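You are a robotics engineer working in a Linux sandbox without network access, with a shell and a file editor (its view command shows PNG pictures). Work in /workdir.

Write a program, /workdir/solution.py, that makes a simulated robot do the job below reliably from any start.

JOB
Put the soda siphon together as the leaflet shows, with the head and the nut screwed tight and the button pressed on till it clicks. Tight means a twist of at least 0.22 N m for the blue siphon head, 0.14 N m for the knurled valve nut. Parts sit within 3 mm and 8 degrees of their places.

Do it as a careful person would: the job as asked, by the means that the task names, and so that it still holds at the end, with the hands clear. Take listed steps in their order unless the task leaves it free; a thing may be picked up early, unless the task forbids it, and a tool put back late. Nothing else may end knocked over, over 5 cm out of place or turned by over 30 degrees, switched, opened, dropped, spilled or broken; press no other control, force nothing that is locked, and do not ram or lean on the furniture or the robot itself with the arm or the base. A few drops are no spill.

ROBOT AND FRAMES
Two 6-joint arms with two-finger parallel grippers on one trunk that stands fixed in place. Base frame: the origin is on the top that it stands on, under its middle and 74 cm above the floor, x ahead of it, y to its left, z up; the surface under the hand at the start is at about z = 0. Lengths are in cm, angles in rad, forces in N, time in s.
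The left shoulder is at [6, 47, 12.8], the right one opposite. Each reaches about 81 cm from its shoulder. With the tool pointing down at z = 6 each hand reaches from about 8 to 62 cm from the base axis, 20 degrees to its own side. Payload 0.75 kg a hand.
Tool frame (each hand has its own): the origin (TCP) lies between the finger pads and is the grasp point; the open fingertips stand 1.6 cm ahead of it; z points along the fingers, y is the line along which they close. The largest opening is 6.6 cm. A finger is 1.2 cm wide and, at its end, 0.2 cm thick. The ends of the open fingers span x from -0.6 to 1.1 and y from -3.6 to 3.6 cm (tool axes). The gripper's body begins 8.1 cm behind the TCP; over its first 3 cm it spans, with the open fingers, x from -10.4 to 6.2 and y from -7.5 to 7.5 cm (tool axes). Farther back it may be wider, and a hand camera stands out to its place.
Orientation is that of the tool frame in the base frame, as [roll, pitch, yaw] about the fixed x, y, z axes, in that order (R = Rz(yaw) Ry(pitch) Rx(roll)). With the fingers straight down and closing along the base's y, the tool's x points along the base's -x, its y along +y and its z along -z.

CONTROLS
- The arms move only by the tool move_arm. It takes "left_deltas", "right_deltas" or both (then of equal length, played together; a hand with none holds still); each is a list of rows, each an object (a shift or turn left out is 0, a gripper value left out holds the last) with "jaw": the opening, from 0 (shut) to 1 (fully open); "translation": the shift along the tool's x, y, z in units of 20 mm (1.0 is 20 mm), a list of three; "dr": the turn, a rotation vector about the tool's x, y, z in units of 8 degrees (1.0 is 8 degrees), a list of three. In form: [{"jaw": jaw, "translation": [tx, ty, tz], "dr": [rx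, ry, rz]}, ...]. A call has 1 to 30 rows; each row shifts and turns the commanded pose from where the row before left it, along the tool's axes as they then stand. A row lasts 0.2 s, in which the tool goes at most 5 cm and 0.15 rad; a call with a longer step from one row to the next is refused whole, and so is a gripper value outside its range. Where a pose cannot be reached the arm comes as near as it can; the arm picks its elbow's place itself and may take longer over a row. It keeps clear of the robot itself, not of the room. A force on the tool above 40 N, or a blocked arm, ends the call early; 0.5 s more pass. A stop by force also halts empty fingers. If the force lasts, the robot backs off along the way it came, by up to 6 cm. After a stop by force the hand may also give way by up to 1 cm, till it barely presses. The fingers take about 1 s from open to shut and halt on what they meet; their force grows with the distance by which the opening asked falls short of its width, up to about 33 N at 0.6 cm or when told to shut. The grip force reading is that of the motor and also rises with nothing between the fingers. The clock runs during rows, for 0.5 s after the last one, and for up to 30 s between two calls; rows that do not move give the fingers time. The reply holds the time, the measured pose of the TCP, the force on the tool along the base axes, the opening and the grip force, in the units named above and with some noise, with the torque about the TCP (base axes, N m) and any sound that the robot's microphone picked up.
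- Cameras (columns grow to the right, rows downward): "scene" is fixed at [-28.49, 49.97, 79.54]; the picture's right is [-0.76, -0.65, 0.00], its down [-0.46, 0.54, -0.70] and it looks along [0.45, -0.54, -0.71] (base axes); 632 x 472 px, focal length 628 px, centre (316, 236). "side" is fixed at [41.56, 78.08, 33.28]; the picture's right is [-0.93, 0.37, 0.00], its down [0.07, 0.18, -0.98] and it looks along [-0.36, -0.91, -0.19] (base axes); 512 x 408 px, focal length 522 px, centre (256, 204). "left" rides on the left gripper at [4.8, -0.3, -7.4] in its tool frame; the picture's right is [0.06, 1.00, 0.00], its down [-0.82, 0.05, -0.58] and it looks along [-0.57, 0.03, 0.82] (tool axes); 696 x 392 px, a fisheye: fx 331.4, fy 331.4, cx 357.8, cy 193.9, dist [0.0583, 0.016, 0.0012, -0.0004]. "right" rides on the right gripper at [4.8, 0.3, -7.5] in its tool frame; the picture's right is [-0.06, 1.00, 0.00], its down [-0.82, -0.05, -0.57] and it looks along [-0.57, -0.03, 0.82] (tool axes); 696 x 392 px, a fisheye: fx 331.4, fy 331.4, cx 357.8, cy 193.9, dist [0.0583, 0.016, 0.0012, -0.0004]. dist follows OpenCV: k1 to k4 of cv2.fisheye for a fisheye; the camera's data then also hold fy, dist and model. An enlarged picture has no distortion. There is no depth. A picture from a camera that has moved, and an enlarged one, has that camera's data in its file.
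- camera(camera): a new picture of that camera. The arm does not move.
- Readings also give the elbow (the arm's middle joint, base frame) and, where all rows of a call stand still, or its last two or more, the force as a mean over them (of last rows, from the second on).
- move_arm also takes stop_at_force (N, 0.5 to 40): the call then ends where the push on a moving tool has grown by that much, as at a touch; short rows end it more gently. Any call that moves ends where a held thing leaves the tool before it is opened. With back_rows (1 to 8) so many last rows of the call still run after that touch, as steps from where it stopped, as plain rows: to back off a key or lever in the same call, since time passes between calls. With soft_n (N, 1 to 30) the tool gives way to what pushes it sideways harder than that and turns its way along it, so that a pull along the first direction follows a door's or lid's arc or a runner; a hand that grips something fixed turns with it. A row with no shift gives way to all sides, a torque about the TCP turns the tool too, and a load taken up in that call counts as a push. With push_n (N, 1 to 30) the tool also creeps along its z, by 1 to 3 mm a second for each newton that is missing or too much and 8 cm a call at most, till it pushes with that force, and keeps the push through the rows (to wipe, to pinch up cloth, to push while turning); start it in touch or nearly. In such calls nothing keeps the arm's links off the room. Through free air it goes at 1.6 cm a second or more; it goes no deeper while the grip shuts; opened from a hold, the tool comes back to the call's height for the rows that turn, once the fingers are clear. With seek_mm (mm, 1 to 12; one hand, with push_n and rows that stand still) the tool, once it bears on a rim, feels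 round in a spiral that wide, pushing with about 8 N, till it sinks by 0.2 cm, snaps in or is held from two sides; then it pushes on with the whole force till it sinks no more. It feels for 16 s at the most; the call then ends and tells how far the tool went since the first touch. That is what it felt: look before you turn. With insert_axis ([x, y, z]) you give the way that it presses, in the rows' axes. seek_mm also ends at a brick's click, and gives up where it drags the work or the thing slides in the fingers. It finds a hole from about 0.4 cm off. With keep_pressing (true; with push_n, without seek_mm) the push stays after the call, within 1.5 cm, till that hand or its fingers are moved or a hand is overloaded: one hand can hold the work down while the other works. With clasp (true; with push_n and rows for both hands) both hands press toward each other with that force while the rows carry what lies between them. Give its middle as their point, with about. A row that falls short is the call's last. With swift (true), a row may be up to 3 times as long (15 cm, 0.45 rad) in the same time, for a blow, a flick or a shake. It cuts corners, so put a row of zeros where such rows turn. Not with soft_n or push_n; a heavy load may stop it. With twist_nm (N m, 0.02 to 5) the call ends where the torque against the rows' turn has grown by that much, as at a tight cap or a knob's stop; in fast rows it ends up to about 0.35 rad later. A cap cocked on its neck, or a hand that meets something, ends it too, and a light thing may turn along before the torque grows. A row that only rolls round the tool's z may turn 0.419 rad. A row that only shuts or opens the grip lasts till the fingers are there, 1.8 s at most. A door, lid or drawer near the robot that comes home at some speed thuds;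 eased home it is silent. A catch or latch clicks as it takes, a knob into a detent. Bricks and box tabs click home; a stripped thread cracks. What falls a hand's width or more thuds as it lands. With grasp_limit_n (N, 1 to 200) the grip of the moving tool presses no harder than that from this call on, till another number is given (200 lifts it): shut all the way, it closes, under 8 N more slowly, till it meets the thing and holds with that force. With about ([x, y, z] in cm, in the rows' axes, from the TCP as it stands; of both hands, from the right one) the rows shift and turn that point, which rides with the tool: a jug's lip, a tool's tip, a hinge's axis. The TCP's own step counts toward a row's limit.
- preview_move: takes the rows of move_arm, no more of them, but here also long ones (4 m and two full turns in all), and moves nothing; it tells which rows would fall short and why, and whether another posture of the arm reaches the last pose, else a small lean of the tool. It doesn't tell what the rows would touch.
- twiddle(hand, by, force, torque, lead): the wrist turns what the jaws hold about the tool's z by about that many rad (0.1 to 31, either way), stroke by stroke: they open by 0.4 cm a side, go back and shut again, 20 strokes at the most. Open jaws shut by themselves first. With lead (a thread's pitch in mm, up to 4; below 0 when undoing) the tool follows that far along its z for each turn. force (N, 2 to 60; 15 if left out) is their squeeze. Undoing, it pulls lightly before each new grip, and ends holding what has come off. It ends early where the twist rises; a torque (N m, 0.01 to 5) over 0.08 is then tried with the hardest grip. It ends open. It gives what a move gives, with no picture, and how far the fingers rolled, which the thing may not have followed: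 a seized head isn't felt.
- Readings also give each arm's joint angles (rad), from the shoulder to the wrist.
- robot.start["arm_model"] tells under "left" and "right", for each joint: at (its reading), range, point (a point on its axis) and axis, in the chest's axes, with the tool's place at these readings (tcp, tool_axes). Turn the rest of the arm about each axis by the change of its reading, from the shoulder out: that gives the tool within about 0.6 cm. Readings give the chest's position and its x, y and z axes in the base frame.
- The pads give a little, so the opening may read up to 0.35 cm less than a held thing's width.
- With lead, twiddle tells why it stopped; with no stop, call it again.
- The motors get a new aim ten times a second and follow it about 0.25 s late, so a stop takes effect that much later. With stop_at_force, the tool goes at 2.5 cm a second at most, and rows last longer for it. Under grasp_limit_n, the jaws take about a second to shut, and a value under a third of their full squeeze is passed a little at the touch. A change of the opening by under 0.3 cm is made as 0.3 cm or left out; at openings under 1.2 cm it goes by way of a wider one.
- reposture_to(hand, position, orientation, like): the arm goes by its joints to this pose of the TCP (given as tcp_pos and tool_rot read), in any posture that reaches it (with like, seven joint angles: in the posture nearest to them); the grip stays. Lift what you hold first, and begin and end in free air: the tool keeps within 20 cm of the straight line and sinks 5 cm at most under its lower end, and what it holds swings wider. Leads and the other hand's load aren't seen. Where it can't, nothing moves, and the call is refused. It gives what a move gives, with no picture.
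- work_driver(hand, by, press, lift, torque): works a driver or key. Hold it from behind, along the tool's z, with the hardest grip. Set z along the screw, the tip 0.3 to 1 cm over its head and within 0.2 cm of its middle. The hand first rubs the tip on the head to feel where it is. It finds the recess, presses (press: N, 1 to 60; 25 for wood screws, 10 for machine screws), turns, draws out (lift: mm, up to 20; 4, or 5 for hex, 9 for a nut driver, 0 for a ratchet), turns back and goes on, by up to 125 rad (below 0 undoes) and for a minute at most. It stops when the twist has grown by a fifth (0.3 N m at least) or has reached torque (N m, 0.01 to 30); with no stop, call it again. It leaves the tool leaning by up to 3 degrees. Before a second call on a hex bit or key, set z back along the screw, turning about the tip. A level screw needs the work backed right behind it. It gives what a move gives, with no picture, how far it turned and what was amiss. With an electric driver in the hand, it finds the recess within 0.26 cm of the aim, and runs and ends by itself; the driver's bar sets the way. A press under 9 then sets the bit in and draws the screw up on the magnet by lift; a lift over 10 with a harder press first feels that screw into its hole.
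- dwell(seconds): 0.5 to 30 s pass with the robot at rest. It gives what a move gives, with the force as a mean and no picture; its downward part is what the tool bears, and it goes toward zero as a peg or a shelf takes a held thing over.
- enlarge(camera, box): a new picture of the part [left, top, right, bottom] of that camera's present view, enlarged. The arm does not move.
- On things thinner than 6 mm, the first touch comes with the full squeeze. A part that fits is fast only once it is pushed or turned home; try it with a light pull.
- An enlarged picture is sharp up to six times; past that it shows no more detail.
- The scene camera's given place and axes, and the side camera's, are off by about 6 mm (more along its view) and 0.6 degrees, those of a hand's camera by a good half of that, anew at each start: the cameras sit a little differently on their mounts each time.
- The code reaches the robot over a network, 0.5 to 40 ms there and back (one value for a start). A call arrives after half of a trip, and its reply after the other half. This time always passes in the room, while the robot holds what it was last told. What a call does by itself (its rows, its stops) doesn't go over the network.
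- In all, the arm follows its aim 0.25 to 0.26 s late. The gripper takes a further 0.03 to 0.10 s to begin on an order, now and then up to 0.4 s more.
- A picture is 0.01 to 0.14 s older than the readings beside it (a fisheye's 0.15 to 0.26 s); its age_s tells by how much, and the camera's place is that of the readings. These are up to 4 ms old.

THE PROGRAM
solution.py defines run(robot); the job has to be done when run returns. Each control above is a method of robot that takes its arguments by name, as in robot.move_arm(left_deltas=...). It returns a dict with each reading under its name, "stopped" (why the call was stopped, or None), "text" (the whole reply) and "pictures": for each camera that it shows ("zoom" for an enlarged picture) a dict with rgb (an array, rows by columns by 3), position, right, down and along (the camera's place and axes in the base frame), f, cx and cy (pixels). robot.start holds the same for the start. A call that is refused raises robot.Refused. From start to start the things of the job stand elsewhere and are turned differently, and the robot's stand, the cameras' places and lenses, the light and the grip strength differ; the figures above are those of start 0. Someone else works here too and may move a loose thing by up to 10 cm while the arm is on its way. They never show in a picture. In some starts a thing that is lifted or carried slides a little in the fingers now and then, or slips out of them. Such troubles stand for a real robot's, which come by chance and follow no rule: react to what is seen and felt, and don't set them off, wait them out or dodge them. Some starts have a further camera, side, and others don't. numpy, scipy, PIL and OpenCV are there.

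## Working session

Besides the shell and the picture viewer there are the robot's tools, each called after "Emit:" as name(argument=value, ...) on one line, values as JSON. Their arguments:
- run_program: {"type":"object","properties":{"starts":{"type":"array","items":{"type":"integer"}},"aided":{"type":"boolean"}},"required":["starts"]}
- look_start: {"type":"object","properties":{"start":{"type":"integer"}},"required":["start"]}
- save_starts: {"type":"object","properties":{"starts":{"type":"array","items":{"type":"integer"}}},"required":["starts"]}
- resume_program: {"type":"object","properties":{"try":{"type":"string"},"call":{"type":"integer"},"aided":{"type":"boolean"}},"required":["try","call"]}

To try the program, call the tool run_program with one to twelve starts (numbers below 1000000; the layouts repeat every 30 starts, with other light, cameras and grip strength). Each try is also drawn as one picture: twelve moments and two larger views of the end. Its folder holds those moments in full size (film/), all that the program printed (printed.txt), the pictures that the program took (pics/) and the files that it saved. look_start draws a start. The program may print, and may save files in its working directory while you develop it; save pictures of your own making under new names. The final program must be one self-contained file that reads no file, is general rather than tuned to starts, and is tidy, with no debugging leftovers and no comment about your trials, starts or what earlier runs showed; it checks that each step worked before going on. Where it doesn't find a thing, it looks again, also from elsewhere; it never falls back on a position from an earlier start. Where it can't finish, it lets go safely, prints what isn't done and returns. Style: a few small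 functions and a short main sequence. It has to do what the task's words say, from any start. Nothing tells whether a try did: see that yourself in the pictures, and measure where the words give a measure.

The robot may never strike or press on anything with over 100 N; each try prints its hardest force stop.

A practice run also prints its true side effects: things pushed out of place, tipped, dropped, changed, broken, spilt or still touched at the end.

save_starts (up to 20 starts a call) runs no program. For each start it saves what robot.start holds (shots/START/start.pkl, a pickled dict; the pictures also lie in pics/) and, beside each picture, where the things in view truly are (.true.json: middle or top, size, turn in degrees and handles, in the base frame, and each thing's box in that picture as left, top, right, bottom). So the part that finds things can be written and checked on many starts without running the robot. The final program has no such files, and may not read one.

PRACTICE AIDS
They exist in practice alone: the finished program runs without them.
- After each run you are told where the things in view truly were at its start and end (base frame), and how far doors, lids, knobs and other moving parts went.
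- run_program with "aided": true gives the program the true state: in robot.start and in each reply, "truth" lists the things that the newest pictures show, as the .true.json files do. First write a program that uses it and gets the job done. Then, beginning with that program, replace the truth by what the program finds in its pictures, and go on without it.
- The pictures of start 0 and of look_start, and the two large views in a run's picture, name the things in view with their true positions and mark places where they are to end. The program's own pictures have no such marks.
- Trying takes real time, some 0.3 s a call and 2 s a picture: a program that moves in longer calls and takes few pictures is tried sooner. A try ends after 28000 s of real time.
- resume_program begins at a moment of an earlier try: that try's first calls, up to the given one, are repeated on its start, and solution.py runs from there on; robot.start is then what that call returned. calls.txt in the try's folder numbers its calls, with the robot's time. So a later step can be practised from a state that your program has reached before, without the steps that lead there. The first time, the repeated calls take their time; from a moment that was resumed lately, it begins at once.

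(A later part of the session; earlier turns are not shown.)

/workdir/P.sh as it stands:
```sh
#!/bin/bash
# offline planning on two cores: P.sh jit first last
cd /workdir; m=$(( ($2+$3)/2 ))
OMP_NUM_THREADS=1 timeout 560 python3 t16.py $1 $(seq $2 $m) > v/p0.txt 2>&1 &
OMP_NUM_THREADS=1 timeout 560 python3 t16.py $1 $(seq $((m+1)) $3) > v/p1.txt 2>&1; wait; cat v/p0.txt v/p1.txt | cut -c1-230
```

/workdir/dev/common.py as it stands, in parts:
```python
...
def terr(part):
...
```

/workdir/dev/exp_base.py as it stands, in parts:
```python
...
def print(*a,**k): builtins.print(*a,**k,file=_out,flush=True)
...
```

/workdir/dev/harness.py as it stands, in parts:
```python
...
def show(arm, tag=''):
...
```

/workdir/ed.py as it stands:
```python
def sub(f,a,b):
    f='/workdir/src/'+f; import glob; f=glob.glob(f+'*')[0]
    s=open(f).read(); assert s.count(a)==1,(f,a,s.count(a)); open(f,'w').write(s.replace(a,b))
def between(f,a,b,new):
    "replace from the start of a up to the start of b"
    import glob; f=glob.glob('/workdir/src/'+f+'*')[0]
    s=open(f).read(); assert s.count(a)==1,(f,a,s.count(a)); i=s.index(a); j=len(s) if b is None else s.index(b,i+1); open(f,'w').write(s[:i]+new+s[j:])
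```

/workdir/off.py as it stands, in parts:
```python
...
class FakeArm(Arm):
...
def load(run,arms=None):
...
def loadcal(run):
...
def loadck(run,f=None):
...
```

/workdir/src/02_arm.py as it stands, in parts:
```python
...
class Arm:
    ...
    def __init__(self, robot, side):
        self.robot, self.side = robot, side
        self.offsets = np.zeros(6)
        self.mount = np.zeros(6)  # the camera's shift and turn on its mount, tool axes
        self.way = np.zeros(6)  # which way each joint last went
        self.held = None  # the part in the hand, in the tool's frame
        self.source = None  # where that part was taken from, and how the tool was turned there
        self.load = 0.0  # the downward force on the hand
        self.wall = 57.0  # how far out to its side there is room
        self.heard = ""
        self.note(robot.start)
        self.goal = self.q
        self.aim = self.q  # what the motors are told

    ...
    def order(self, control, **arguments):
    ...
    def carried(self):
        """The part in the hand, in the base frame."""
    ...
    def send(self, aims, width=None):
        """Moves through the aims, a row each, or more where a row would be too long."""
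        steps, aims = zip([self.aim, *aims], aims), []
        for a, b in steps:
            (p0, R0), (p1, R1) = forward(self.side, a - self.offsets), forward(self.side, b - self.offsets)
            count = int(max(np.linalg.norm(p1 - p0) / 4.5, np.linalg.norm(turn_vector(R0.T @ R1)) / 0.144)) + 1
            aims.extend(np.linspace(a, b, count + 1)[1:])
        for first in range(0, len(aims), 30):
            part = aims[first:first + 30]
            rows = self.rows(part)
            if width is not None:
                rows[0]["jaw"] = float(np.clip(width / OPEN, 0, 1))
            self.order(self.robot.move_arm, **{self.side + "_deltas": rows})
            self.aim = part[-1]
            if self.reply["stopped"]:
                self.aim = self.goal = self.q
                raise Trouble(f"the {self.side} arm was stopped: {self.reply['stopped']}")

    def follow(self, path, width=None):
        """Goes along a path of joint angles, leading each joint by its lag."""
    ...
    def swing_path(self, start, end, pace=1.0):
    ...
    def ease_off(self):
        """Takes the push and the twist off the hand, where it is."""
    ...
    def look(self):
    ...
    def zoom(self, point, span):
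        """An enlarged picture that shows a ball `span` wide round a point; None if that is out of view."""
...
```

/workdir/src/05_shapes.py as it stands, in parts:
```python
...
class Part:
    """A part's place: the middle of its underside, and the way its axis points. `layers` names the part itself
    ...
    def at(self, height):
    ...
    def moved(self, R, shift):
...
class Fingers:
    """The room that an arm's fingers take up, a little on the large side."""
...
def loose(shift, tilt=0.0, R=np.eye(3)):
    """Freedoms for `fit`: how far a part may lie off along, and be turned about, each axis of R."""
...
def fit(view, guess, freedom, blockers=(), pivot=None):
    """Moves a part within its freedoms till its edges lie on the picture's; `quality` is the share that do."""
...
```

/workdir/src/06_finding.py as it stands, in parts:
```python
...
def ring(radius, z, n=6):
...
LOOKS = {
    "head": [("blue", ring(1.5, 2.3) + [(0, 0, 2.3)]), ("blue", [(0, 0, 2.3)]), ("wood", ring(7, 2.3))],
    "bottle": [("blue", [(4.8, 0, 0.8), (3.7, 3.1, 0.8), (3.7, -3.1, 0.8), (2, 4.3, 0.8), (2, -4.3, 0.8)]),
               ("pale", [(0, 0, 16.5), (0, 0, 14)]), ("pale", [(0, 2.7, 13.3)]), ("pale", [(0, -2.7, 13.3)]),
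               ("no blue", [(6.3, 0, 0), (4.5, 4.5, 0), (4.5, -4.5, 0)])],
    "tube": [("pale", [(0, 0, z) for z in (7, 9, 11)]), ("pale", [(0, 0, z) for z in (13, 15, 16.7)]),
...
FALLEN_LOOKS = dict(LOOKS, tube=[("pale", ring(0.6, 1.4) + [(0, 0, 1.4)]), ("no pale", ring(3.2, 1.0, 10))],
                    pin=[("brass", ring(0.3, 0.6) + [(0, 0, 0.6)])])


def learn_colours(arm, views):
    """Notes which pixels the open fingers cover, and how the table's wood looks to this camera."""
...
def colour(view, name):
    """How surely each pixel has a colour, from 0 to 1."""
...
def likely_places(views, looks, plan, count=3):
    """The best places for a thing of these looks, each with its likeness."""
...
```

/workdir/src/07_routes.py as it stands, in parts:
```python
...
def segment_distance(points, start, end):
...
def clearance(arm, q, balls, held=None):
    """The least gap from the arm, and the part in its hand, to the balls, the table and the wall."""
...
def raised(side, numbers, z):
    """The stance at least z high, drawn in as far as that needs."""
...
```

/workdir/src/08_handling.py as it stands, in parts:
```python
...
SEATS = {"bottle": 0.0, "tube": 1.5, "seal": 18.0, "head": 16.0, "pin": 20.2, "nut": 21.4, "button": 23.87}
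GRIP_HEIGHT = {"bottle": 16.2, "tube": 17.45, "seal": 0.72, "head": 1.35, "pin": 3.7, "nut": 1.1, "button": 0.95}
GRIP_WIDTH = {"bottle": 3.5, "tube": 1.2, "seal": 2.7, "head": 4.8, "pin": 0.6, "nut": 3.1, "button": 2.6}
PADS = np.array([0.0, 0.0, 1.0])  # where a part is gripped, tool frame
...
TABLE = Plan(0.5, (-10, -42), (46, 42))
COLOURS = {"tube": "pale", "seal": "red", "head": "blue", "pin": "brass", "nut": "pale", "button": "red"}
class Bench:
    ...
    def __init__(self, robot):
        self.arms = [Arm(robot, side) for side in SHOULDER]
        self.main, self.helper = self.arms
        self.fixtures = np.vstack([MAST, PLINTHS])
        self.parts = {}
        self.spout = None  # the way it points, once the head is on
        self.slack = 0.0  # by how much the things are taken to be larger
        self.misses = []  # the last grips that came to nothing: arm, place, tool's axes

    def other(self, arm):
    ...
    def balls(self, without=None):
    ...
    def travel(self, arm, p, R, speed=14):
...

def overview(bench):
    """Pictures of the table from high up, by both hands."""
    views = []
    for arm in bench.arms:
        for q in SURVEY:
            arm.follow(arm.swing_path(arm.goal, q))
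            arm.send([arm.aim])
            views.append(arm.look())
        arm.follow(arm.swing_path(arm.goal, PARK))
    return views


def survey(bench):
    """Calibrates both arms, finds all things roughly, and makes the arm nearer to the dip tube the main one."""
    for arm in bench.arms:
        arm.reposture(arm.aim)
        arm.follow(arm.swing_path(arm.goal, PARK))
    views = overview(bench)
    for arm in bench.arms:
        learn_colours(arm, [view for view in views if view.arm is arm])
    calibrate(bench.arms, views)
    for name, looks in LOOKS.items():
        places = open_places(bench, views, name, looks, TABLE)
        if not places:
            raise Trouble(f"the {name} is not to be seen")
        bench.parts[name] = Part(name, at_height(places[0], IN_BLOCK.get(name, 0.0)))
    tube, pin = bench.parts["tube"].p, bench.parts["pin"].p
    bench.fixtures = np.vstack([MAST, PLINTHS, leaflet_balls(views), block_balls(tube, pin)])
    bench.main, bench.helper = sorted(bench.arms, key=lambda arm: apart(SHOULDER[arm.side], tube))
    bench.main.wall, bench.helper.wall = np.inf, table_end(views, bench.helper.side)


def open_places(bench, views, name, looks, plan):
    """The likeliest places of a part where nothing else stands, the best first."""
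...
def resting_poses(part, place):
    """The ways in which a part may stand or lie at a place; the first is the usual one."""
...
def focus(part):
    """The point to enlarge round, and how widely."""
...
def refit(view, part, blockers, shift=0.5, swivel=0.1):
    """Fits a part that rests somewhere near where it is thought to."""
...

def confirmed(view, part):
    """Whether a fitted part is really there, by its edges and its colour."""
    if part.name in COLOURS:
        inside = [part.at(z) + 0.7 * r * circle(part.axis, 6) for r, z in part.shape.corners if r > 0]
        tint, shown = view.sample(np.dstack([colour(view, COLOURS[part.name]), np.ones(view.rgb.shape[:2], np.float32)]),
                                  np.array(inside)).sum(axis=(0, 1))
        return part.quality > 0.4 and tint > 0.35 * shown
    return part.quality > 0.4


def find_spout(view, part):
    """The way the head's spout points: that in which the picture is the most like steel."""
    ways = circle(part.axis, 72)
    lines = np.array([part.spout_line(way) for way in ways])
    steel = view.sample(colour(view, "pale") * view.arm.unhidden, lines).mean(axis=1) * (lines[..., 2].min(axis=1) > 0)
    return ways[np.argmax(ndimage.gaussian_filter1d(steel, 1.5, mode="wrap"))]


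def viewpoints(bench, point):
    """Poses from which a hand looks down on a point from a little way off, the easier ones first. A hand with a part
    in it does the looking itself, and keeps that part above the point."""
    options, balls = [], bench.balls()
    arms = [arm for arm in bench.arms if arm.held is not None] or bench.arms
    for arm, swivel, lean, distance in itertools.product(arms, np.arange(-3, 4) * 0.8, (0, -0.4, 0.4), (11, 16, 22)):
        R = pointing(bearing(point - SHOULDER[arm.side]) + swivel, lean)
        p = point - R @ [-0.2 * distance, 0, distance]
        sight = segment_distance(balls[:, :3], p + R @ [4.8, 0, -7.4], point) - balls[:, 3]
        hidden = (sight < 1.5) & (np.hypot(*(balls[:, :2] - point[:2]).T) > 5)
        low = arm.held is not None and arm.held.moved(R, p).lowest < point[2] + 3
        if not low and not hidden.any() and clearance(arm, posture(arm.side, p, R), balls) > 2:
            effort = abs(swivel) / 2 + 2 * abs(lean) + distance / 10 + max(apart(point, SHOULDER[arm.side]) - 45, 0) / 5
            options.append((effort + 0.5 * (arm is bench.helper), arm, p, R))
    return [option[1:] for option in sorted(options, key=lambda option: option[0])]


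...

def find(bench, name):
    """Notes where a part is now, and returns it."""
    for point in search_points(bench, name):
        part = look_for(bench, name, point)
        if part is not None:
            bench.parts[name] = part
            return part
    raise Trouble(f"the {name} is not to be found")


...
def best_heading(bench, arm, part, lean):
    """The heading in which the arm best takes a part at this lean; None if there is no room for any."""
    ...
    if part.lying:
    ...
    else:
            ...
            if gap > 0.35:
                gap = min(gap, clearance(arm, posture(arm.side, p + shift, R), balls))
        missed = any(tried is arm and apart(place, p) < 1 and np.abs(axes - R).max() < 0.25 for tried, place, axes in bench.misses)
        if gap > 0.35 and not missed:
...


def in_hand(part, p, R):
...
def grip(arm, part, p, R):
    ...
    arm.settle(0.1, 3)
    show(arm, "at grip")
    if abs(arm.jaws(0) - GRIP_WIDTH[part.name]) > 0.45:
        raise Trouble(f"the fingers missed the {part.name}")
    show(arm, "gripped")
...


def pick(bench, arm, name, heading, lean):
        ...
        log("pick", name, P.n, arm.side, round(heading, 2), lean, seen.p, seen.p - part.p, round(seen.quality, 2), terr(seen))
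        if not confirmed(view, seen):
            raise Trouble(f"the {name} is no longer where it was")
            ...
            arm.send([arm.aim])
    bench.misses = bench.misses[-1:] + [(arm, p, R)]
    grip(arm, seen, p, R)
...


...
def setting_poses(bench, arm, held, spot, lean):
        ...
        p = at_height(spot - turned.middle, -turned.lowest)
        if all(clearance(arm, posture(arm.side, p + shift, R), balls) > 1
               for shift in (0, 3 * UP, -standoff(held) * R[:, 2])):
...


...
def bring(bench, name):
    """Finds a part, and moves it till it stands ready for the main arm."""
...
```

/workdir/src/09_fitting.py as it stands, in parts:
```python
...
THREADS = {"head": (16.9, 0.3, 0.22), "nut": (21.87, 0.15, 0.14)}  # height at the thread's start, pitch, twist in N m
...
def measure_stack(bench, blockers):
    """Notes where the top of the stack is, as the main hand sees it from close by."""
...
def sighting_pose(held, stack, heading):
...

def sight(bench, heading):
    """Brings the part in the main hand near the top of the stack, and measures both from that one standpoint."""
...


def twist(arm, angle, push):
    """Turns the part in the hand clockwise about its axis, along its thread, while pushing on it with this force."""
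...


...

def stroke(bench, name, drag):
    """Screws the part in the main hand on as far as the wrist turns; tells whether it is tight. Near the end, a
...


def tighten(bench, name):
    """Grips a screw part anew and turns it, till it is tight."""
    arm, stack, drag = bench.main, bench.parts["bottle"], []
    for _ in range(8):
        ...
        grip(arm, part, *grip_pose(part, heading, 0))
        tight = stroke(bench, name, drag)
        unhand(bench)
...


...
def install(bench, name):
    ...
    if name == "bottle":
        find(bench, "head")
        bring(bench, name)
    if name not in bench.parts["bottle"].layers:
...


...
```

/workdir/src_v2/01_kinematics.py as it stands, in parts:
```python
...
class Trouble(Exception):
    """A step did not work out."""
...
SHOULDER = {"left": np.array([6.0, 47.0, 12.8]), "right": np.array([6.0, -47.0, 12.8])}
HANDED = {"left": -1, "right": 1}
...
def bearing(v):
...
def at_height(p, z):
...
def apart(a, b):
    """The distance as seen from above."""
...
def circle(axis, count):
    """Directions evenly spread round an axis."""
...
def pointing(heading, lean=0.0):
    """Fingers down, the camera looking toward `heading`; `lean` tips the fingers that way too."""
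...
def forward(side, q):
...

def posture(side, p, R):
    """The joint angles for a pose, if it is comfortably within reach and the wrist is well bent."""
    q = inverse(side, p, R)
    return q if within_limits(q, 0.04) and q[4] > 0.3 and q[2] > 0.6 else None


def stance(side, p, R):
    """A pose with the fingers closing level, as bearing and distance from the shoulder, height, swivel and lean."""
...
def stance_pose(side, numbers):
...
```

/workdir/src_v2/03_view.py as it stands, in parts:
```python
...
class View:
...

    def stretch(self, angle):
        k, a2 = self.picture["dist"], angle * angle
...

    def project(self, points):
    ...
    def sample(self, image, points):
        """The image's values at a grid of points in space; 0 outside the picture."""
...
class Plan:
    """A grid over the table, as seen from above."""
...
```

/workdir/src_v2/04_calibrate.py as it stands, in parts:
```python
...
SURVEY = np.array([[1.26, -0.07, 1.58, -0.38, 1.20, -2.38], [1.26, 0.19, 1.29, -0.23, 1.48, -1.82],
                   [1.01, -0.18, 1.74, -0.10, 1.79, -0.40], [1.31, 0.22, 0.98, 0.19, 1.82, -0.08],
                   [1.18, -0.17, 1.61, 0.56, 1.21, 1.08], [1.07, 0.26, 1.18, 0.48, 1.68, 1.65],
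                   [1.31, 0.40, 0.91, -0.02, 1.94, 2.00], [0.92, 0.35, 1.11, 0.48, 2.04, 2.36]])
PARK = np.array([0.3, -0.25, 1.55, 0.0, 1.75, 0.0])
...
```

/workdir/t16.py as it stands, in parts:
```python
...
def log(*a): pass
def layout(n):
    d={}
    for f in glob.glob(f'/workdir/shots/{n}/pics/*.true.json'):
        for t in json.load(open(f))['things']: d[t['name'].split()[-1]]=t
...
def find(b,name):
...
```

```bash
cd /workdir && grep -n "PARK\|SURVEY" src/04_calibrate.py src/01*.py | head; cat > /tmp/e1.py <<'EOF'
import sys; sys.path.insert(0,'/workdir')
from ed import *
# 1 misses
sub('08','tried is arm and apart','side == arm.side and apart')
sub('08','for tried, place, axes in bench.misses','for side, place, axes in bench.misses')
sub('08','[(arm, p, R)]','[(arm.side, p, R)]')
sub('08','came to nothing: arm, place','came to nothing: side, place')
# 2 seal
sub('02','''        self.load = 0.0  # the downward force on the hand
''','''        self.load = 0.0  # the downward force on the hand
        self.squeeze = 200  # the most that the fingers may press with
''')
sub('02','''self.order(self.robot.move_arm, **{self.side + "_deltas": rows})''','''self.order(self.robot.move_arm, grasp_limit_n=self.squeeze, **{self.side + "_deltas": rows})''')
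sub('08','"seal": 2.7, "head": 4.8','"seal": 2.6, "head": 4.8')
sub('08','''    show(arm, "at grip")
''','''    show(arm, "at grip")
    arm.squeeze = 12 if part.name == "seal" else 200
''')
sub('03','''    def stretch(self, angle):''','''    def unsquash(self, point, way, share):
        """Makes up for a thing at this point being squashed one way to a share of its width."""
        squash = np.eye(3) - (1 - share) * np.outer(way, way)
        self.c, self.R = point + np.linalg.solve(squash, self.c - point), squash @ self.R

    def stretch(self, angle):''')
between('09','def sight(bench','def twist(','''def measure_held(arm):
    """Notes how the part lies in the hand; it may have slid there."""
    (p, R), part, fingers = arm.pose, arm.carried, Fingers(arm)
    view = arm.zoom(part.middle, 3 + part.height * 0.7 + part.shape.radius)
    if part.name == "seal":
        fingers.opening = 2 * part.shape.radius - 0.1
        view.unsquash(p, R[:, 1], arm.opening / fingers.opening)
    steady, slid = (fit(view, part, loose(shift, tilt, R), [fingers], p + R @ PADS)
                    for shift, tilt in (([0.2, 0.08, 0.12], [0.015, 0.05, 0]), ([0.4, 0.08, 0.5], [0.03, 0.2, 0])))
    part = slid if slid.quality > max(steady.quality + 0.12, 0.52) else steady
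    log("held", part.name, P.n, in_hand(part, p, R).p, in_hand(part, p, R).axis, "was", arm.held.p, arm.held.axis, round(steady.quality, 2), round(slid.quality, 2), terr(part))
    if part.quality < 0.25:
        raise Trouble(f"the {part.name} is not to be seen in the hand")
    arm.held = in_hand(part, p, R)


def sight(bench, heading):
    """Brings the part in the main hand near the top of the stack, and measures both from that one standpoint."""
    arm = bench.main
    bench.travel(arm, *sighting_pose(arm.held, bench.parts["bottle"], heading), speed=10)
    measure_held(arm)
    measure_stack(bench, [Fingers(arm), arm.carried])


''')
# 6 tightening
between('09','def stroke(','def tighten(','''def stroke(bench, name, twists):
    """Screws the part in the main hand on as far as the wrist turns; tells whether it is tight. Near the end, an
    ever firmer push keeps the bottle from turning along. `twists` gathers the readings of all strokes."""
    arm, layers, (_, pitch, tight) = bench.main, bench.parts["bottle"].layers, THREADS[name]
    arm.ease_off()
    while (room := 2.85 - HANDED[arm.side] * arm.goal[5]) > 0.1 and arm.carried.p[2] > layers[name] - 0.55:
        drag = np.median([0.08] + [reading for reading in twists if reading < 0.15])
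        hard = sum(reading > drag + 0.1 for reading in twists)
        free = layers[name] - SEATS[name] > 0.5 * pitch
        angle = min(room, 1.25 if free else 0.2 if twists and twists[-1] > drag + 0.1 else 0.4)
        twist(arm, angle, 8 if free else min(3 + 50 * tight + 1.5 * hard, 21))
        layers[name] = max(layers[name] - pitch * angle / (2 * np.pi), SEATS[name])
        twists.append(arm.torque)
        if arm.torque - drag > tight + 0.07 and not free:
            return True
    return False


''')
sub('09','arm, stack, drag = bench.main, bench.parts["bottle"], []','arm, stack, twists = bench.main, bench.parts["bottle"], []')
sub('09','tight = stroke(bench, name, drag)','tight = stroke(bench, name, twists)')
# 4 posture
sub('01','''def posture(side, p, R):
    """The joint angles for a pose, if it is comfortably within reach and the wrist is well bent."""''','''def posture(side, p, R, heavy=False):
    """The joint angles for a pose, if the wrist and the elbow are well bent; the elbow more so under a heavy load."""''')
sub('01','q[2] > 0.6 else','q[2] > (1.1 if heavy else 0.85) else')
sub('08','gap = min(gap, clearance(arm, posture(arm.side, p + shift, R), balls))','gap = min(gap, clearance(arm, posture(arm.side, p + shift, R, part.name == "bottle"), balls))')
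sub('08','if all(clearance(arm, posture(arm.side, p + shift, R), balls) > 1','if all(clearance(arm, posture(arm.side, p + shift, R, held.name == "bottle"), balls) > 1')
EOF
python3 /tmp/e1.py; cat t16.py; ./P.sh 0 0 29
```

```text
src/04_calibrate.py:3:SURVEY = np.array([[1.26, -0.07, 1.58, -0.38, 1.20, -2.38], [1.26, 0.19, 1.29, -0.23, 1.48, -1.82],
src/04_calibrate.py:7:PARK = np.array([0.3, -0.25, 1.55, 0.0, 1.75, 0.0])
# offline planning test on layouts from truth, with noise and random moves
exec(open('off.py').read())
def log(*a): pass
def layout(n):
    d={}
    for f in glob.glob(f'/workdir/shots/{n}/pics/*.true.json'):
        for t in json.load(open(f))['things']: d[t['name'].split()[-1]]=t
    return d
def make(n,rng,jit=0):
    d=layout(n); b=Bench.__new__(Bench); b.arms=[FakeArm('left'),FakeArm('right')]; b.parts={}; b.slack=0; b.misses=[]
    for a in b.arms: a.goal=a.read=PARK
    C={k:np.array(d[k]['centre'],float) for k in LOOKS}
    tube,pin=C['tube'],C['pin']
    fx=[MAST,PLINTHS,block_balls(tube,pin)]
    if n not in(2,5,13,18,22):
        x0,y0=(d['leaflet']['centre'][0]-9.65,d['leaflet']['centre'][1]) if 'leaflet' in d else (max(c[0] for c in C.values())+6,0)
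        fx.append(np.array([[x0+k,y,min(1.4*(k+1),28)-1.5,1.2] for k in range(19) for y in np.arange(y0-21,y0+21.1,2)]))
    b.fixtures=np.vstack(fx)
    for k in LOOKS: b.parts[k]=Part(k,at_height(C[k]+rng.normal(0,.15,3),IN_BLOCK.get(k,0)))
    ax=about_z(np.radians(d['head']['yaw']-92))@about_y(1.83)@UP
    sp=unit(np.cross(UP,ax))
    b.parts['head']=Part('head',at_height(C['head']-3.2*ax-1.75*sp,3.1),ax,spout=sp)
    for _ in range(jit):
        k=rng.choice(['bottle','seal','head','nut','button']); P0=b.parts[k]
        for _ in range(100):
            Q=P0.moved(np.eye(3),about_z(rng.uniform(0,6.3))[:,0]*rng.uniform(5,10))
            if k=='head': T=about_z(rng.uniform(0,6.3)); Q=Q.moved(T,Q.middle-T@Q.middle)
            o=b.balls(without=k); q=Q.balls()
            if (np.linalg.norm(o[:,None,:3]-q[None,:,:3],axis=-1)-o[:,None,3]-q[None,:,3]).min()>1 and -6<Q.p[0]<36 and abs(Q.p[1])<39: b.parts[k]=Q; break
    b.main,b.helper=sorted(b.arms, key=lambda arm: apart(SHOULDER[arm.side], tube)); b.main.wall=np.inf; b.helper.wall=57+32.2-abs(tube[1])
    return b
S=[]
def find(b,name):
    if not viewpoints(b,focus(b.parts[name])[0]): raise Trouble('NOVIEW '+name)
    return b.parts[name]
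def pick(b,arm,name,heading,lean):
    part=b.parts[name]; gp=grip_pose(part,heading,lean); arm.goal=PARK
    route(arm,gp[0]-standoff(part)*gp[1][:,2],gp[1],b.balls(),14)
    g=clearance(arm,posture(arm.side,*gp),b.balls(without=name))
    arm.held=in_hand(part,*gp); del b.parts[name]; arm.goal=inverse(arm.side,gp[0]+lift(part),gp[1])
    S.append(f"{name[:4]}:{'M' if arm is b.main else 'H'}{lean:.1f}"+(f"!{g:.1f}" if g<.8 else ''))
def put(b,arm,p,R):
    route(arm,p+lift(arm.held),R,b.balls(),10); part=b.parts[arm.held.name]=settled(arm.held.moved(R,p+RNG.normal(0,.2,3)*[1,1,0])); arm.held=None
    S[-1]+=f">({part.p[0]:.0f},{part.p[1]:.0f}){'L' if part.lying else ''}"
if __name__=='__main__':
  jit=int(sys.argv[1])
  for n in map(int,sys.argv[2:]):
    RNG=np.random.default_rng(n+100*jit); b=make(n%30,RNG,jit); S.clear(); t0=time.time()
    try:
        bring(b,'bottle')
        for name in list(SEATS)[1:]:
            fetch(b,name); S[-1]=S[-1][S[-1].index('!'):]+name if '!' in S[-1] else ''
            h=fitting_heading(b); route(b.main,*sighting_pose(b.main.held,b.parts['bottle'],h),b.balls(),10)
            b.main.held=None; b.parts['bottle'].layers[name]=SEATS[name]
    except Trouble as e: S.append('FAIL '+str(e))
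    print(n,' '.join(s for s in S if s),'| %.0fs'%(time.time()-t0),flush=True)
0 bott:M0.0>(14,13) head:H0.0>(13,-3)L head:M-0.7>(14,-1) nut:H0.0>(11,-3) butt:H0.0>(11,-3) | 4s
1 bott:M0.0>(15,14) head:M0.3>(-1,17)L head:M-0.7>(1,18) nut:H0.0>(13,-0) | 7s
2 bott:M0.0>(20,-19) seal:M0.6>(8,-10) head:M-0.7>(17,-2) nut:H0.0>(14,0) butt:H0.0>(14,0) | 2s
3 bott:M0.3>(7,17) head:H0.0>(13,-2)L head:M-0.7>(16,2) nut:H0.0>(14,-0) butt:H0.0>(14,0) | 2s
4 bott:M0.0>(26,26) !0.4seal head:H-0.7!0.6>(16,-1) nut:H0.3>(12,0) butt:H0.0>(14,0) | 4s
5 bott:H0.0>(28,7) bott:M0.6>(28,-27) head:H-0.7>(20,-1) butt:H0.0>(14,0) | 2s
6 bott:M0.0>(8,18) head:H0.3>(24,-8)L head:M-0.7>(26,5) butt:H0.0>(13,0) | 2s
7 bott:M0.0>(6,16) seal:M0.3>(28,16) head:H0.0>(13,-2)L head:M-0.7>(16,2) nut:H0.0>(12,0) butt:H0.0>(14,0) | 3s
8 bott:M0.0>(8,18) head:H0.0>(22,1)L head:H-0.7>(20,-2) nut:M0.3>(26,4) !0.6button | 3s
9 bott:M0.0>(7,16) !0.5seal head:M0.0>(24,17)L head:H0.9>(24,-2) | 2s
10 bott:M0.6>(27,33) head:H0.0>(13,3)L head:H-0.7>(15,1) butt:H0.0>(14,-0) | 3s
11 bott:M0.6>(6,17) !0.4seal head:H-0.3>(11,-3)L head:M0.9>(14,-0) butt:H0.0>(14,-0) | 3s
12 head:M0.0>(22,11)L head:M0.9>(20,8) nut:H0.0>(14,0) butt:H0.0>(14,-0) | 3s
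13 bott:M0.0>(28,-22) head:H0.0>(13,1)L head:M-0.7>(16,-2) nut:H0.0>(13,0) butt:H0.0>(14,-0) | 2s
14 bott:M0.3>(7,16) seal:M0.3>(28,30) head:H-0.7>(16,-0) nut:H0.0>(14,-0) butt:H0.0>(12,-0) | 2s
15 bott:M0.0>(2,20) !0.4seal head:H0.0>(11,-1)L head:H-0.7>(14,-2) | 2s
16 bott:M0.0>(2,19) !0.6seal head:H0.9>(16,-1) nut:H0.3>(12,0) butt:H0.0>(13,-0) | 2s
17 bott:M0.0>(7,15) head:H-0.7>(16,-0) nut:H-0.3>(13,-0) butt:H0.0>(14,0) | 2s
18 bott:M0.0>(20,-23) head:H-0.7>(16,0) butt:H0.0>(13,-0) | 2s
19 bott:M0.0>(2,17) seal:M-0.3>(11,6) head:H0.9>(16,-1) nut:H0.3>(13,-0) butt:H-0.3>(12,-0) | 3s
20 bott:M0.0>(7,15) head:H0.0>(14,-3)L head:M0.9>(16,2) butt:H0.0>(12,-0) | 2s
21 bott:M0.0>(2,18) head:H-0.7>(16,-0) !0.6button | 2s
22 bott:H0.6>(14,-10) bott:M0.0>(18,-20) head:H0.0>(15,-3)L head:H-0.7>(16,0) nut:H-0.3>(14,-0) butt:H0.0>(14,-0) | 2s
23 bott:H0.6>(11,12) bott:M0.0>(6,17) head:H0.9>(14,1) !0.8button | 2s
24 bott:M0.0>(8,18) head:H0.9>(13,-0) | 2s
25 bott:M0.0>(2,16) seal:M0.3!0.7>(16,17) head:M0.0>(23,5)L head:M0.9>(22,4) nut:M-0.6>(13,8) | 9s
26 bott:M0.0>(2,18) head:H0.7!0.1>(14,-4)L head:M0.9>(20,2) butt:H0.0>(13,-0) | 2s
27 bott:H0.6>(8,12) bott:M0.0>(7,14) seal:M-0.6>(17,6) head:M-0.7>(17,2) nut:H0.0>(14,-0) butt:H0.0>(14,-0) | 4s
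28 bott:H0.3>(12,5) bott:M0.0>(2,20) !0.6seal head:H0.9>(13,0) nut:H0.0>(13,-0) | 3s
29 bott:M0.6>(2,17) head:H-0.7>(16,-1) nut:H0.0>(13,1) butt:H0.0>(14,0) | 3s
```

```bash
cd /workdir && cat > t24.py <<'EOF'
from off import *
cands={'old':LOOKS['bottle'],
 'a':[("pale", ring(3.4, 12.8, 8)), ("pale", ring(1.5,17.5)), ("no pale", ring(7.0, 11.0, 10))],
 'b':[("pale", ring(3.0, 13.5, 8)+ring(1.5,17.5)), ("no pale", [(x,y,z) for x,y,z in ring(6.0, 12.0, 12) if x<1])],
 'c':[("no wood", ring(3.6, 12.8, 8)+ring(1.5,17.5)), ("wood", [(x,y,z) for x,y,z in ring(5.8, 12.0, 12) if x<1])],
 }
res={k:[] for k in cands}
for run in sorted(glob.glob('runs/02[56]_*')):
    try: arms,views,truth=loadck(run)
    except Exception as e: continue
    n=0
    for v in views:
        if v.fisheye and v.n>58 and 'bottle' in v.truth:
            c=np.array(v.truth['bottle']['centre'])
            if v.truth['bottle']['tilt']>5 or c[2]>9.2 or apart(c,v.c)>22 or v.c[2]<26 or v.opening<6: continue
            uv=v.project(at_height(c,15))
            if not(60<uv[0]<636 and 20<uv[1]<330): continue
            n+=1
            if n>4: break
            for k,l in cands.items():
                pl=likely_places([v],l,Plan(.4,c[:2]-14+3,c[:2]+14+3),2)
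                res[k].append((apart(pl[0][0],c),pl[0][1]))
for k,r in res.items(): print(k,' '.join('%.1f/%.2f'%x for x in r))
print(forward('left',PARK)[0],[forward('left',q)[0][2].round() for q in SURVEY])
EOF
python3 t24.py
```

```text
old 0.3/0.06 0.6/0.03 1.4/0.06 15.6/0.00 0.3/0.01 0.3/0.01 0.3/0.12 0.6/0.03 0.6/0.02 0.3/0.17 0.6/0.02 1.0/0.02 0.8/0.03 0.3/0.02 0.3/0.17 0.3/0.03 0.3/0.03 0.3/0.12 0.3/0.03 1.5/0.01 0.6/0.01 0.6/0.02 0.8/0.01 0.6/0.01 1.4/0.02 0.3/0.13 0.3/0.03 1.4/0.02 0.3/0.01 15.6/0.00 0.3/0.03 0.3/0.02 1.2/0.01 1.0/0.06 0.6/0.01 0.6/0.02 15.6/0.00 1.8/0.00 15.6/0.00
a 0.3/0.29 0.3/0.33 0.3/0.32 0.3/0.45 0.3/0.42 0.3/0.43 0.3/0.39 0.3/0.43 0.3/0.41 0.6/0.33 0.6/0.42 0.6/0.39 1.4/0.34 0.6/0.41 0.3/0.35 0.6/0.34 0.3/0.42 0.3/0.34 0.3/0.42 0.3/0.39 0.3/0.39 0.3/0.38 0.3/0.40 0.3/0.41 0.3/0.39 0.6/0.34 0.6/0.40 0.3/0.42 0.3/0.41 0.6/0.25 0.6/0.38 0.3/0.34 0.3/0.40 0.3/0.21 0.6/0.41 1.5/0.42 1.4/0.34 1.4/0.39 1.4/0.36
b 1.0/0.37 0.6/0.38 1.2/0.40 0.3/0.59 0.3/0.59 0.3/0.59 0.3/0.47 0.3/0.59 0.3/0.58 1.5/0.35 0.6/0.59 0.6/0.58 1.0/0.48 0.6/0.58 0.6/0.34 0.3/0.49 0.3/0.59 0.3/0.42 0.3/0.59 0.3/0.58 0.3/0.58 0.6/0.58 0.6/0.58 0.3/0.59 0.3/0.57 0.3/0.41 0.8/0.58 0.6/0.59 0.3/0.59 0.6/0.33 0.3/0.49 0.6/0.58 0.3/0.58 2.4/0.32 0.3/0.59 1.5/0.59 1.4/0.54 1.4/0.59 1.4/0.59
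c 0.6/0.34 0.8/0.35 0.6/0.37 0.6/0.57 0.3/0.57 0.3/0.57 0.3/0.45 0.3/0.58 0.3/0.57 1.5/0.30 0.6/0.57 0.6/0.55 0.6/0.45 0.6/0.57 0.6/0.32 0.3/0.45 0.3/0.57 0.3/0.40 0.3/0.56 0.3/0.55 0.3/0.55 0.3/0.56 0.3/0.54 0.3/0.56 0.3/0.55 0.3/0.39 0.6/0.55 0.3/0.57 0.3/0.57 0.3/0.32 0.3/0.47 0.3/0.55 0.3/0.57 3.0/0.32 0.3/0.56 1.4/0.57 1.4/0.52 1.4/0.57 1.4/0.55
[33.83 38.39 31.46] [np.float64(28.0), np.float64(25.0), np.float64(24.0), np.float64(32.0), np.float64(32.0), np.float64(26.0), np.float64(26.0), np.float64(26.0)]
```

```bash
cd /workdir && cat > t25.py <<'EOF'
from off import *
a=[("pale", ring(3.4, 12.8, 8)), ("pale", ring(1.5,17.5)), ("no pale", ring(7.0, 11.0, 10))]
for run in sorted(glob.glob('runs/02[56]_*')):
    try: arms,views,truth=loadck(run)
    except Exception as e: continue
    vs=[v for v in views if v.fisheye and v.n<58]
    if len(vs)<16: continue
    c=np.array(vs[-1].truth['bottle']['centre']); print(run,c,end=' ')
    for sel in (vs,vs[:8],vs[8:]):
        for l in (LOOKS['bottle'],a):
            pl=likely_places(sel,l,TABLE,2); print('%.1f/%.2f'%(apart(pl[0][0],c),pl[0][1]),end=' ')
        print('|',end=' ')
    print()
EOF
python3 t25.py
```

```text
runs/025_start64 [25.4 13.7  8.8] 0.3/0.34 0.2/0.56 | 0.3/0.20 0.3/0.57 | 0.3/0.41 0.2/0.43 | 
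runs/025_start65 [19.3 28.7  8.8] 0.4/0.40 0.8/0.56 | 0.4/0.31 0.4/0.58 | 0.4/0.28 36.3/0.42 | 
runs/025_start66 [27.7 14.1  8.8] 0.4/0.23 0.6/0.47 | 0.3/0.14 0.6/0.46 | 0.4/0.29 26.9/0.45 | 
runs/025_start67 [15.4  7.6  8.8] 0.1/0.20 0.6/0.70 | 0.6/0.13 0.6/0.72 | 0.1/0.20 0.6/0.53 | 
runs/025_start68 [28.2 10.4  8.8] 1.4/0.28 0.7/0.62 | 1.0/0.15 0.7/0.59 | 1.4/0.36 0.3/0.53 | 
runs/025_start69 [ 8.9 10.2  8.8] 0.3/0.21 0.2/0.66 | 24.6/0.21 0.2/0.58 | 0.3/0.24 0.2/0.53 | 
runs/026_start70 [ 10.3 -12.1   8.8] 0.2/0.25 0.6/0.70 | 0.2/0.29 0.6/0.47 | 0.2/0.14 0.6/0.70 | 
runs/026_start71 [21.8 -6.1  8.8] 31.4/0.19 0.3/0.75 | 0.4/0.25 0.3/0.61 | 28.1/0.22 0.3/0.75 | 
runs/026_start72 [ 7.1 14.7  8.8] 0.3/0.27 0.5/0.64 | 0.3/0.20 0.5/0.61 | 0.3/0.23 0.5/0.43 | 
runs/026_start73 [ 30.  -16.    8.8] 0.0/0.27 0.7/0.68 | 0.0/0.26 0.7/0.55 | 0.0/0.19 0.5/0.65 | 
runs/026_start74 [28.   5.7  8.8] 0.2/0.23 0.7/0.64 | 0.2/0.18 0.7/0.62 | 0.3/0.27 0.9/0.56 | 
runs/026_start86 [ 7.3 24.6  8.8] 1.4/0.30 1.3/0.54 | 1.4/0.23 1.3/0.52 | 1.4/0.19 37.5/0.36 | 
```

```bash
cd /workdir && cat > t25.py <<'EOF'
from off import *
a=[("pale", ring(3.4, 12.8, 8)), ("pale", ring(1.5,17.5)), ("no pale", ring(7.0, 11.0, 10))]
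for run in sorted(glob.glob('runs/012_*')):
    arms,views,truth=loadcal(run)
    vs=[v for v in views if v.fisheye and v.n<58]
    for arm in arms: learn_colours(arm,[v for v in vs if v.arm is arm])
    c=np.array(truth['bottle']['centre']); print(run,len(vs),c,end=' ')
    for sel in (vs,vs[:8],vs[8:]):
        pl=likely_places(sel,a,TABLE,2); print(' '.join('%.1f/%.2f'%(apart(p,c),s) for p,s in pl),pl[0][0][:2] if apart(pl[0][0],c)>3 else '',end=' | ')
    print()
EOF
python3 t25.py
```

```text
runs/012_start32 16 [13.7 -2.3  8.8] 0.4/0.75 31.2/0.39  | 0.4/0.65 11.7/0.36  | 0.4/0.72 25.5/0.38  | 
runs/012_start33 16 [28.8 -1.1  8.8] 0.3/0.61 12.3/0.41  | 0.7/0.56 12.4/0.43  | 0.3/0.55 25.9/0.39  | 
runs/012_start35 16 [19.3 28.7  8.8] 0.8/0.56 17.1/0.41  | 0.4/0.57 30.4/0.41  | 36.1/0.41 20.1/0.35 [ 3.  -3.5] | 
runs/012_start37 16 [15.4  7.6  8.8] 0.6/0.73 18.7/0.40  | 0.6/0.73 18.9/0.43  | 0.8/0.59 24.9/0.36  | 
runs/012_start43 16 [ 30.  -16.    8.8] 0.5/0.68 39.6/0.35  | 0.5/0.53 33.7/0.38  | 0.5/0.64 28.8/0.40  | 
runs/012_start46 16 [18.1  3.5  8.8] 0.1/0.70 18.0/0.33  | 0.1/0.69 19.4/0.33  | 0.4/0.58 14.2/0.42  | 
runs/012_start48 16 [ 15.3 -34.1   8.8] 1.3/0.39 26.2/0.35  | 39.1/0.38 67.1/0.31 [3. 3.] | 32.9/0.39 25.1/0.34 [ 4.5 -3. ] | 
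runs/012_start52 16 [ 2.8 27.5  8.8] 1.5/0.40 29.2/0.37  | 24.0/0.41 0.5/0.39 [4.  3.5] | 31.5/0.37 33.3/0.34 [ 4. -4.] | 
runs/012_start53 16 [ 20.8 -16.    8.8] 0.5/0.73 29.6/0.45  | 0.5/0.59 29.6/0.41  | 0.2/0.73 19.9/0.46  | 
runs/012_start55 16 [29.3 31.5  8.8] 0.8/0.53 41.8/0.45  | 0.6/0.49 24.5/0.40  | 43.7/0.44 61.1/0.37 [ 33.5 -12. ] | 
runs/012_start57 16 [ 31.8 -33.9   8.8] 0.8/0.52 40.6/0.44  | 40.6/0.41 44.1/0.38 [36.   6.5] | 0.8/0.46 21.6/0.39  | 
runs/012_start59 16 [ 10.2 -11.6   8.8] 0.3/0.68 28.6/0.34  | 0.7/0.52 15.9/0.36  | 0.3/0.65 20.4/0.32  | 
```

```bash
cd /workdir && cat src/04_calibrate.py | head -12; cat > t26.py <<'EOF'
from off import *
a=FakeArm('left'); a.wall=99
for q in SURVEY:
    p,R=forward('left',q); print(p,stance('left',p,R),'level',R[2,1].round(3))
qs=[PARK,*SURVEY,PARK]
path=sum([a.swing_path(x,y) for x,y in zip(qs,qs[1:])],[])
for x in range(0,36,4):
    row=[]
    for y in range(-20,40,4):
        st=Part('bottle',[x,y,0],layers={k:v for k,v in SEATS.items() if k!='button'})
        row.append(min(clearance(a,q,st.balls()) for q in path[::2]))
    print(x,np.round(row,0))
EOF
python3 t26.py
```

```text
# ---------------------------------------------------------------- calibration

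SURVEY = np.array([[1.26, -0.07, 1.58, -0.38, 1.20, -2.38], [1.26, 0.19, 1.29, -0.23, 1.48, -1.82],
                   [1.01, -0.18, 1.74, -0.10, 1.79, -0.40], [1.31, 0.22, 0.98, 0.19, 1.82, -0.08],
                   [1.18, -0.17, 1.61, 0.56, 1.21, 1.08], [1.07, 0.26, 1.18, 0.48, 1.68, 1.65],
                   [1.31, 0.40, 0.91, -0.02, 1.94, 2.00], [0.92, 0.35, 1.11, 0.48, 2.04, 2.36]])
PARK = np.array([0.3, -0.25, 1.55, 0.0, 1.75, 0.0])


def chroma(rgb):
    """Colour without brightness: how red against green, and how yellow against blue."""
    logs = np.log(rgb.astype(np.float32) + 8)
[25.46  9.02 28.13] [-1.1  42.68 28.13 -2.6  -0.57] level 0.003
[24.08  5.55 24.7 ] [-1.16 45.23 24.7  -1.94 -0.27] level 0.117
[21.69 25.69 24.24] [-0.94 26.46 24.24 -0.46 -0.23] level 0.012
[13.46  4.84 32.11] [-1.4  42.82 32.11 -0.06  0.14] level -0.165
[11.91  6.55 32.5 ] [-1.43 40.88 32.5   1.51 -0.43] level -0.617
[18.78  4.53 26.39] [-1.28 44.35 26.39  1.8  -0.48] level 0.003
[17.71  4.56 25.95] [-1.3  44.03 25.95  2.    0.06] level 0.09
[22.77 11.38 25.52] [-1.13 39.37 25.52  2.39 -0.16] level 0.537
0 [9. 9. 9. 9. 9. 9. 9. 9. 9. 9. 9. 9. 9. 9. 9.]
4 [9. 9. 9. 9. 9. 8. 7. 7. 7. 7. 9. 8. 9. 9. 9.]
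8 [9. 9. 9. 9. 8. 6. 4. 4. 5. 5. 5. 5. 5. 6. 9.]
12 [9. 9. 9. 7. 5. 3. 3. 1. 3. 4. 3. 2. 2. 4. 6.]
16 [ 9.  9.  8.  5.  3.  2.  0. -1.  1.  1.  0.  0.  1.  2.  5.]
20 [ 9.  9.  8.  5.  3. -0. -1. -1. -0. -0. -2. -2. -0.  2.  5.]
24 [ 9.  9.  9.  5.  3. -0. -1. -2. -1. -1. -1. -2. -1.  2.  4.]
28 [ 9.  9.  9.  6.  3.  1.  0. -1. -1. -1. -1. -0.  1.  2.  4.]
32 [9. 9. 9. 7. 5. 3. 3. 2. 1. 0. 2. 2. 2. 3. 4.]
```

```bash
cd /workdir && cat > /tmp/e2.py <<'EOF'
import sys; sys.path.insert(0,'/workdir')
from ed import *
sub('06','''                    pin=[("brass", ring(0.3, 0.6) + [(0, 0, 0.6)])])
''','''                    pin=[("brass", ring(0.3, 0.6) + [(0, 0, 0.6)])])
CLOSE_LOOKS = dict(FALLEN_LOOKS, bottle=[("pale", ring(3.4, 12.8, 8)), ("pale", ring(1.5, 17.5)),
                                         ("no pale", ring(7.0, 11.0, 10))])
''')
between('08','def overview(bench)','def survey(','''def sweep(arm):
    """Pictures of the table from high up, with the joints in widely different postures."""
    views = []
    for q in SURVEY:
        arm.follow(arm.swing_path(arm.goal, q))
        arm.send([arm.aim])
        views.append(arm.look())
    arm.follow(arm.swing_path(arm.goal, PARK))
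    learn_colours(arm, views)
    return views


''')
sub('08','''    views = overview(bench)
    for arm in bench.arms:
        learn_colours(arm, [view for view in views if view.arm is arm])
    calibrate''','''    views = [view for arm in bench.arms for view in sweep(arm)]
    calibrate''')
between('08','def viewpoints(bench','def find(bench','''def viewpoint(bench, point, wanted_distance, wanted_swivel):
    """A hand and a pose from which it looks down on a point, as nearly as wanted as there is room for. A hand with
    a part in it does the looking itself, and keeps that part above the point."""
    options, balls = [], bench.balls()
    arms = [arm for arm in bench.arms if arm.held is not None] or bench.arms
    for arm, swivel, lean, distance in itertools.product(arms, np.arange(-3, 4) * 0.8, (0, -0.4, 0.4), (11, 16, 22)):
        R = pointing(bearing(point - SHOULDER[arm.side]) + swivel, lean)
        p = point - R @ [-0.2 * distance, 0, distance]
        sight = segment_distance(balls[:, :3], p + R @ [4.8, 0, -7.4], point) - balls[:, 3]
        hidden = (sight < 1.5) & (np.hypot(*(balls[:, :2] - point[:2]).T) > 5)
        low = arm.held is not None and arm.held.moved(R, p).lowest < point[2] + 3
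        if not low and not hidden.any() and clearance(arm, posture(arm.side, p, R), balls) > 2:
            effort = (abs(swivel - wanted_swivel) / 2 + abs(distance - wanted_distance) / 10 + 2 * abs(lean)
                      + max(apart(point, SHOULDER[arm.side]) - 45, 0) / 5 + 0.5 * (arm is bench.helper))
            options.append((effort, arm, p, R))
    return min(options, key=lambda option: option[0])[1:] if options else None


def identify(bench, view, guesses):
    """The best of the guesses at a part, fitted to a view; None unless it is really there, clear of the other parts."""
    others = [part for name, part in bench.parts.items() if name != guesses[0].name]
    fits = [refit(view, guess, [Fingers(view.arm), *others], 0.7, 0.2) for guess in guesses]
    log("find", guesses[0].name, P.n, guesses[0].p, [(float(round(f.quality, 2)), float(round(f.tilt, 1))) for f in sorted(fits, key=lambda f: -f.quality)[:3]])
    best = max(fits, key=lambda part: part.quality + 0.05 * (part.tilt < 0.5))
    taken = any(np.linalg.norm(other.middle - best.middle) < 1.0 for other in others)
    return best if confirmed(view, best, 0.5 if best.lying else 0.4) and not taken else None


def look_for(bench, name, point):
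    """Looks closely at a point and round about it; returns the part as it stands or lies there, or None."""
    for wanted in ((11, 0.0), (22, 1.6), (16, -1.6)):
        standpoint = viewpoint(bench, point, *wanted)
        if standpoint is None:
            break
        arm = standpoint[0]
        bench.travel(*standpoint)
        wide, near = arm.look(), Plan(0.4, point[:2] - 14, point[:2] + 14)
        for place in [point] + open_places(bench, [wide], name, CLOSE_LOOKS[name], near)[:2]:
            guesses = list(resting_poses(bench.parts[name], place))
            view = arm.zoom(*focus(guesses[0]))
            part = view and identify(bench, view, guesses)
            if part:
                log("found", name, part.p, part.axis, round(part.quality, 2), terr(part))
                if "head" in part.layers:
                    bench.spout = find_spout(wide, part)
                    part.spout = bench.spout if name == "head" else None
                return part
    return None


def overview(bench):
    """New pictures of the whole table, by the empty hands, from above the highest stack."""
    views = []
    for arm, q in itertools.product(bench.arms, SURVEY):
        if arm.held is None:
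            bench.travel(arm, *stance_pose(arm.side, raised(arm.side, stance(arm.side, *forward(arm.side, q)), 31)))
            views.append(arm.look())
    return views


def search_points(bench, name):
    """Where to look for a part: at its last place, and then wherever new pictures of the whole table suggest."""
    yield focus(bench.parts[name])[0]
    for place in open_places(bench, overview(bench), name, FALLEN_LOOKS[name], TABLE)[:3]:
        yield focus(next(resting_poses(bench.parts[name], place)))[0]


''')
between('08','def confirmed(','def find_spout(','''def confirmed(view, part, least_quality):
    """Whether a fitted part is really there, by its edges and its colour."""
    if part.quality < least_quality or part.name not in COLOURS:
        return part.quality >= least_quality
    inside = [part.at(z) + 0.7 * r * circle(part.axis, 6) for r, z in part.shape.corners if r > 0]
    tinted = np.dstack([colour(view, COLOURS[part.name]), np.ones(view.rgb.shape[:2], np.float32)])
    tint, shown = view.sample(tinted, np.array(inside)).sum(axis=(0, 1))
    return tint > 0.35 * shown


''')
sub('08','if not confirmed(view, seen):','if not confirmed(view, seen, 0.3 if name == "bottle" else 0.4):')
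sub('09','''        find(bench, "head")
        bring(bench, name)''','''        if not bench.parts["head"].quality:
            find(bench, "head")
        bring(bench, name)''')
EOF
python3 /tmp/e2.py; sed -i 's/if not viewpoints(b,focus(b.parts\[name\])\[0\])/if not viewpoint(b,focus(b.parts[name])[0],11,0)/' t16.py; grep -h "^found" runs/026*/out.txt | awk '{print $2}' | sort | uniq -c;  grep -h "^found head" runs/026*/out.txt | cut -c1-100; grep -h "^find head" runs/025*/out.txt | cut -c1-120
```

```text
     19 bottle
      2 button
      9 head
      1 nut
      1 pin
     16 seal
      5 tube
found head [ 18.18 -27.53   3.25] [-0.88 -0.38 -0.3 ] 0.76 terr [-0.61  1.73  0.65] tilt 105
found head [  1.23 -27.09   2.86] [ 0.21  0.95 -0.21] 0.73 terr [ 1.34 -0.24  0.56] tilt 105
found head [  1.24 -27.01   2.85] [ 0.22  0.94 -0.25] 0.76 terr [ 1.38 -0.2   0.42] tilt 105
found head [14.52 -1.72 -0.03] [0. 0. 1.] 0.65 terr [ 1.22  1.18 -0.03] tilt 0
found head [21.86 12.72  2.91] [ 0.97  0.01 -0.24] 0.75 terr [ 0.16 -1.64  0.51] tilt 105
found head [14.74 13.59  2.9 ] [-0.54 -0.8  -0.24] 0.71 terr [-1.76  0.84  0.5 ] tilt 105
found head [ 19.55 -12.49   2.97] [-0.88 -0.4  -0.25] 0.73 terr [-0.96  1.4   0.54] tilt 105
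found head [ 11.04 -31.11   3.  ] [-0.95  0.12 -0.28] 0.75 terr [-1.01  1.98  0.48] tilt 105
found head [ 11.11 -31.13   2.97] [-0.96  0.12 -0.26] 0.78 terr [-0.96  1.96  0.53] tilt 105
find head 202 [  9.5 -28.5   3.3] [  6.81 -30.66   2.93] [ 0.78  0.58 -0.25] 0.72 terr [ 1.17 -1.05  0.5 ] tilt 105
find head 227 [16.21 -0.28  3.3 ] [16.34 -0.58  0.05] [0. 0. 1.] 0.64 terr [1.64 0.92 0.05] tilt 0
find head 197 [16.  -4.   3.3] [13.96 -5.59  3.38] [ 0.79  0.56 -0.27] 0.67 terr [ 0.86 -1.46  0.9 ] tilt 105
find head 224 [20.57 -1.03  3.3 ] [20.41 -1.2   0.  ] [0. 0. 1.] 0.64 terr [-1.19  1.4   0.  ] tilt 0
find head 177 [  5.  -27.5   3.3] [  6.01 -27.36   3.  ] [-0.84 -0.48 -0.25] 0.69 terr [-1.86  1.76  0.58] tilt 105
find head 196 [  3.24 -28.94   2.18] [  6.03 -27.52   3.14] [-0.85 -0.45 -0.27] 0.72 terr [-1.88  1.79  0.54] tilt 106
find head 214 [  3.22 -29.01   2.24] [  6.48 -27.55   2.76] [-0.85 -0.45 -0.25] 0.72 terr [-1.54  1.85  0.33] tilt 105
find head 232 [  3.66 -29.05   1.93] [  6.78 -27.82   2.76] [-0.86 -0.44 -0.25] 0.71 terr [-1.65  1.82  0.33] tilt 105
find head 250 [  3.95 -29.28   1.93] [  6.81 -27.76   2.89] [-0.86 -0.45 -0.25] 0.61 terr [-1.62  1.85  0.46] tilt 105
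find head 237 [ 18.5 -16.5   3.3] [ 19.61 -15.18   3.09] [-0.68 -0.68 -0.28] 0.76 terr [-0.43  1.77  0.57] tilt 105
find head 256 [ 17.38 -17.48   5.26] [ 21.27 -14.26   2.84] [-0.66 -0.72 -0.23] 0.72 terr [-0.59  1.58  0.36] tilt 106
find head 281 [20.14 -2.82  2.07] [22.41 -0.81  2.89] [-0.71 -0.66 -0.26] 0.75 terr [-0.63  1.72  0.35] tilt 106
find head 306 [20.6  -1.95  3.3 ] [20.76 -2.08  0.05] [0. 0. 1.] 0.66 terr [2.16 1.42 0.05] tilt 0
find head 326 [15.71 -0.29  3.3 ] [19.73 -3.12  3.23] [-0.96 -0.02 -0.28] 0.26 terr [-0.73 -1.87 -1.01] tilt 0
find head 327 [20.11 -0.29  0.  ] [19.73 -0.13 -0.02] [0. 0. 1.] 0.64 terr [ 2.43  1.17 -0.02] tilt 0
```

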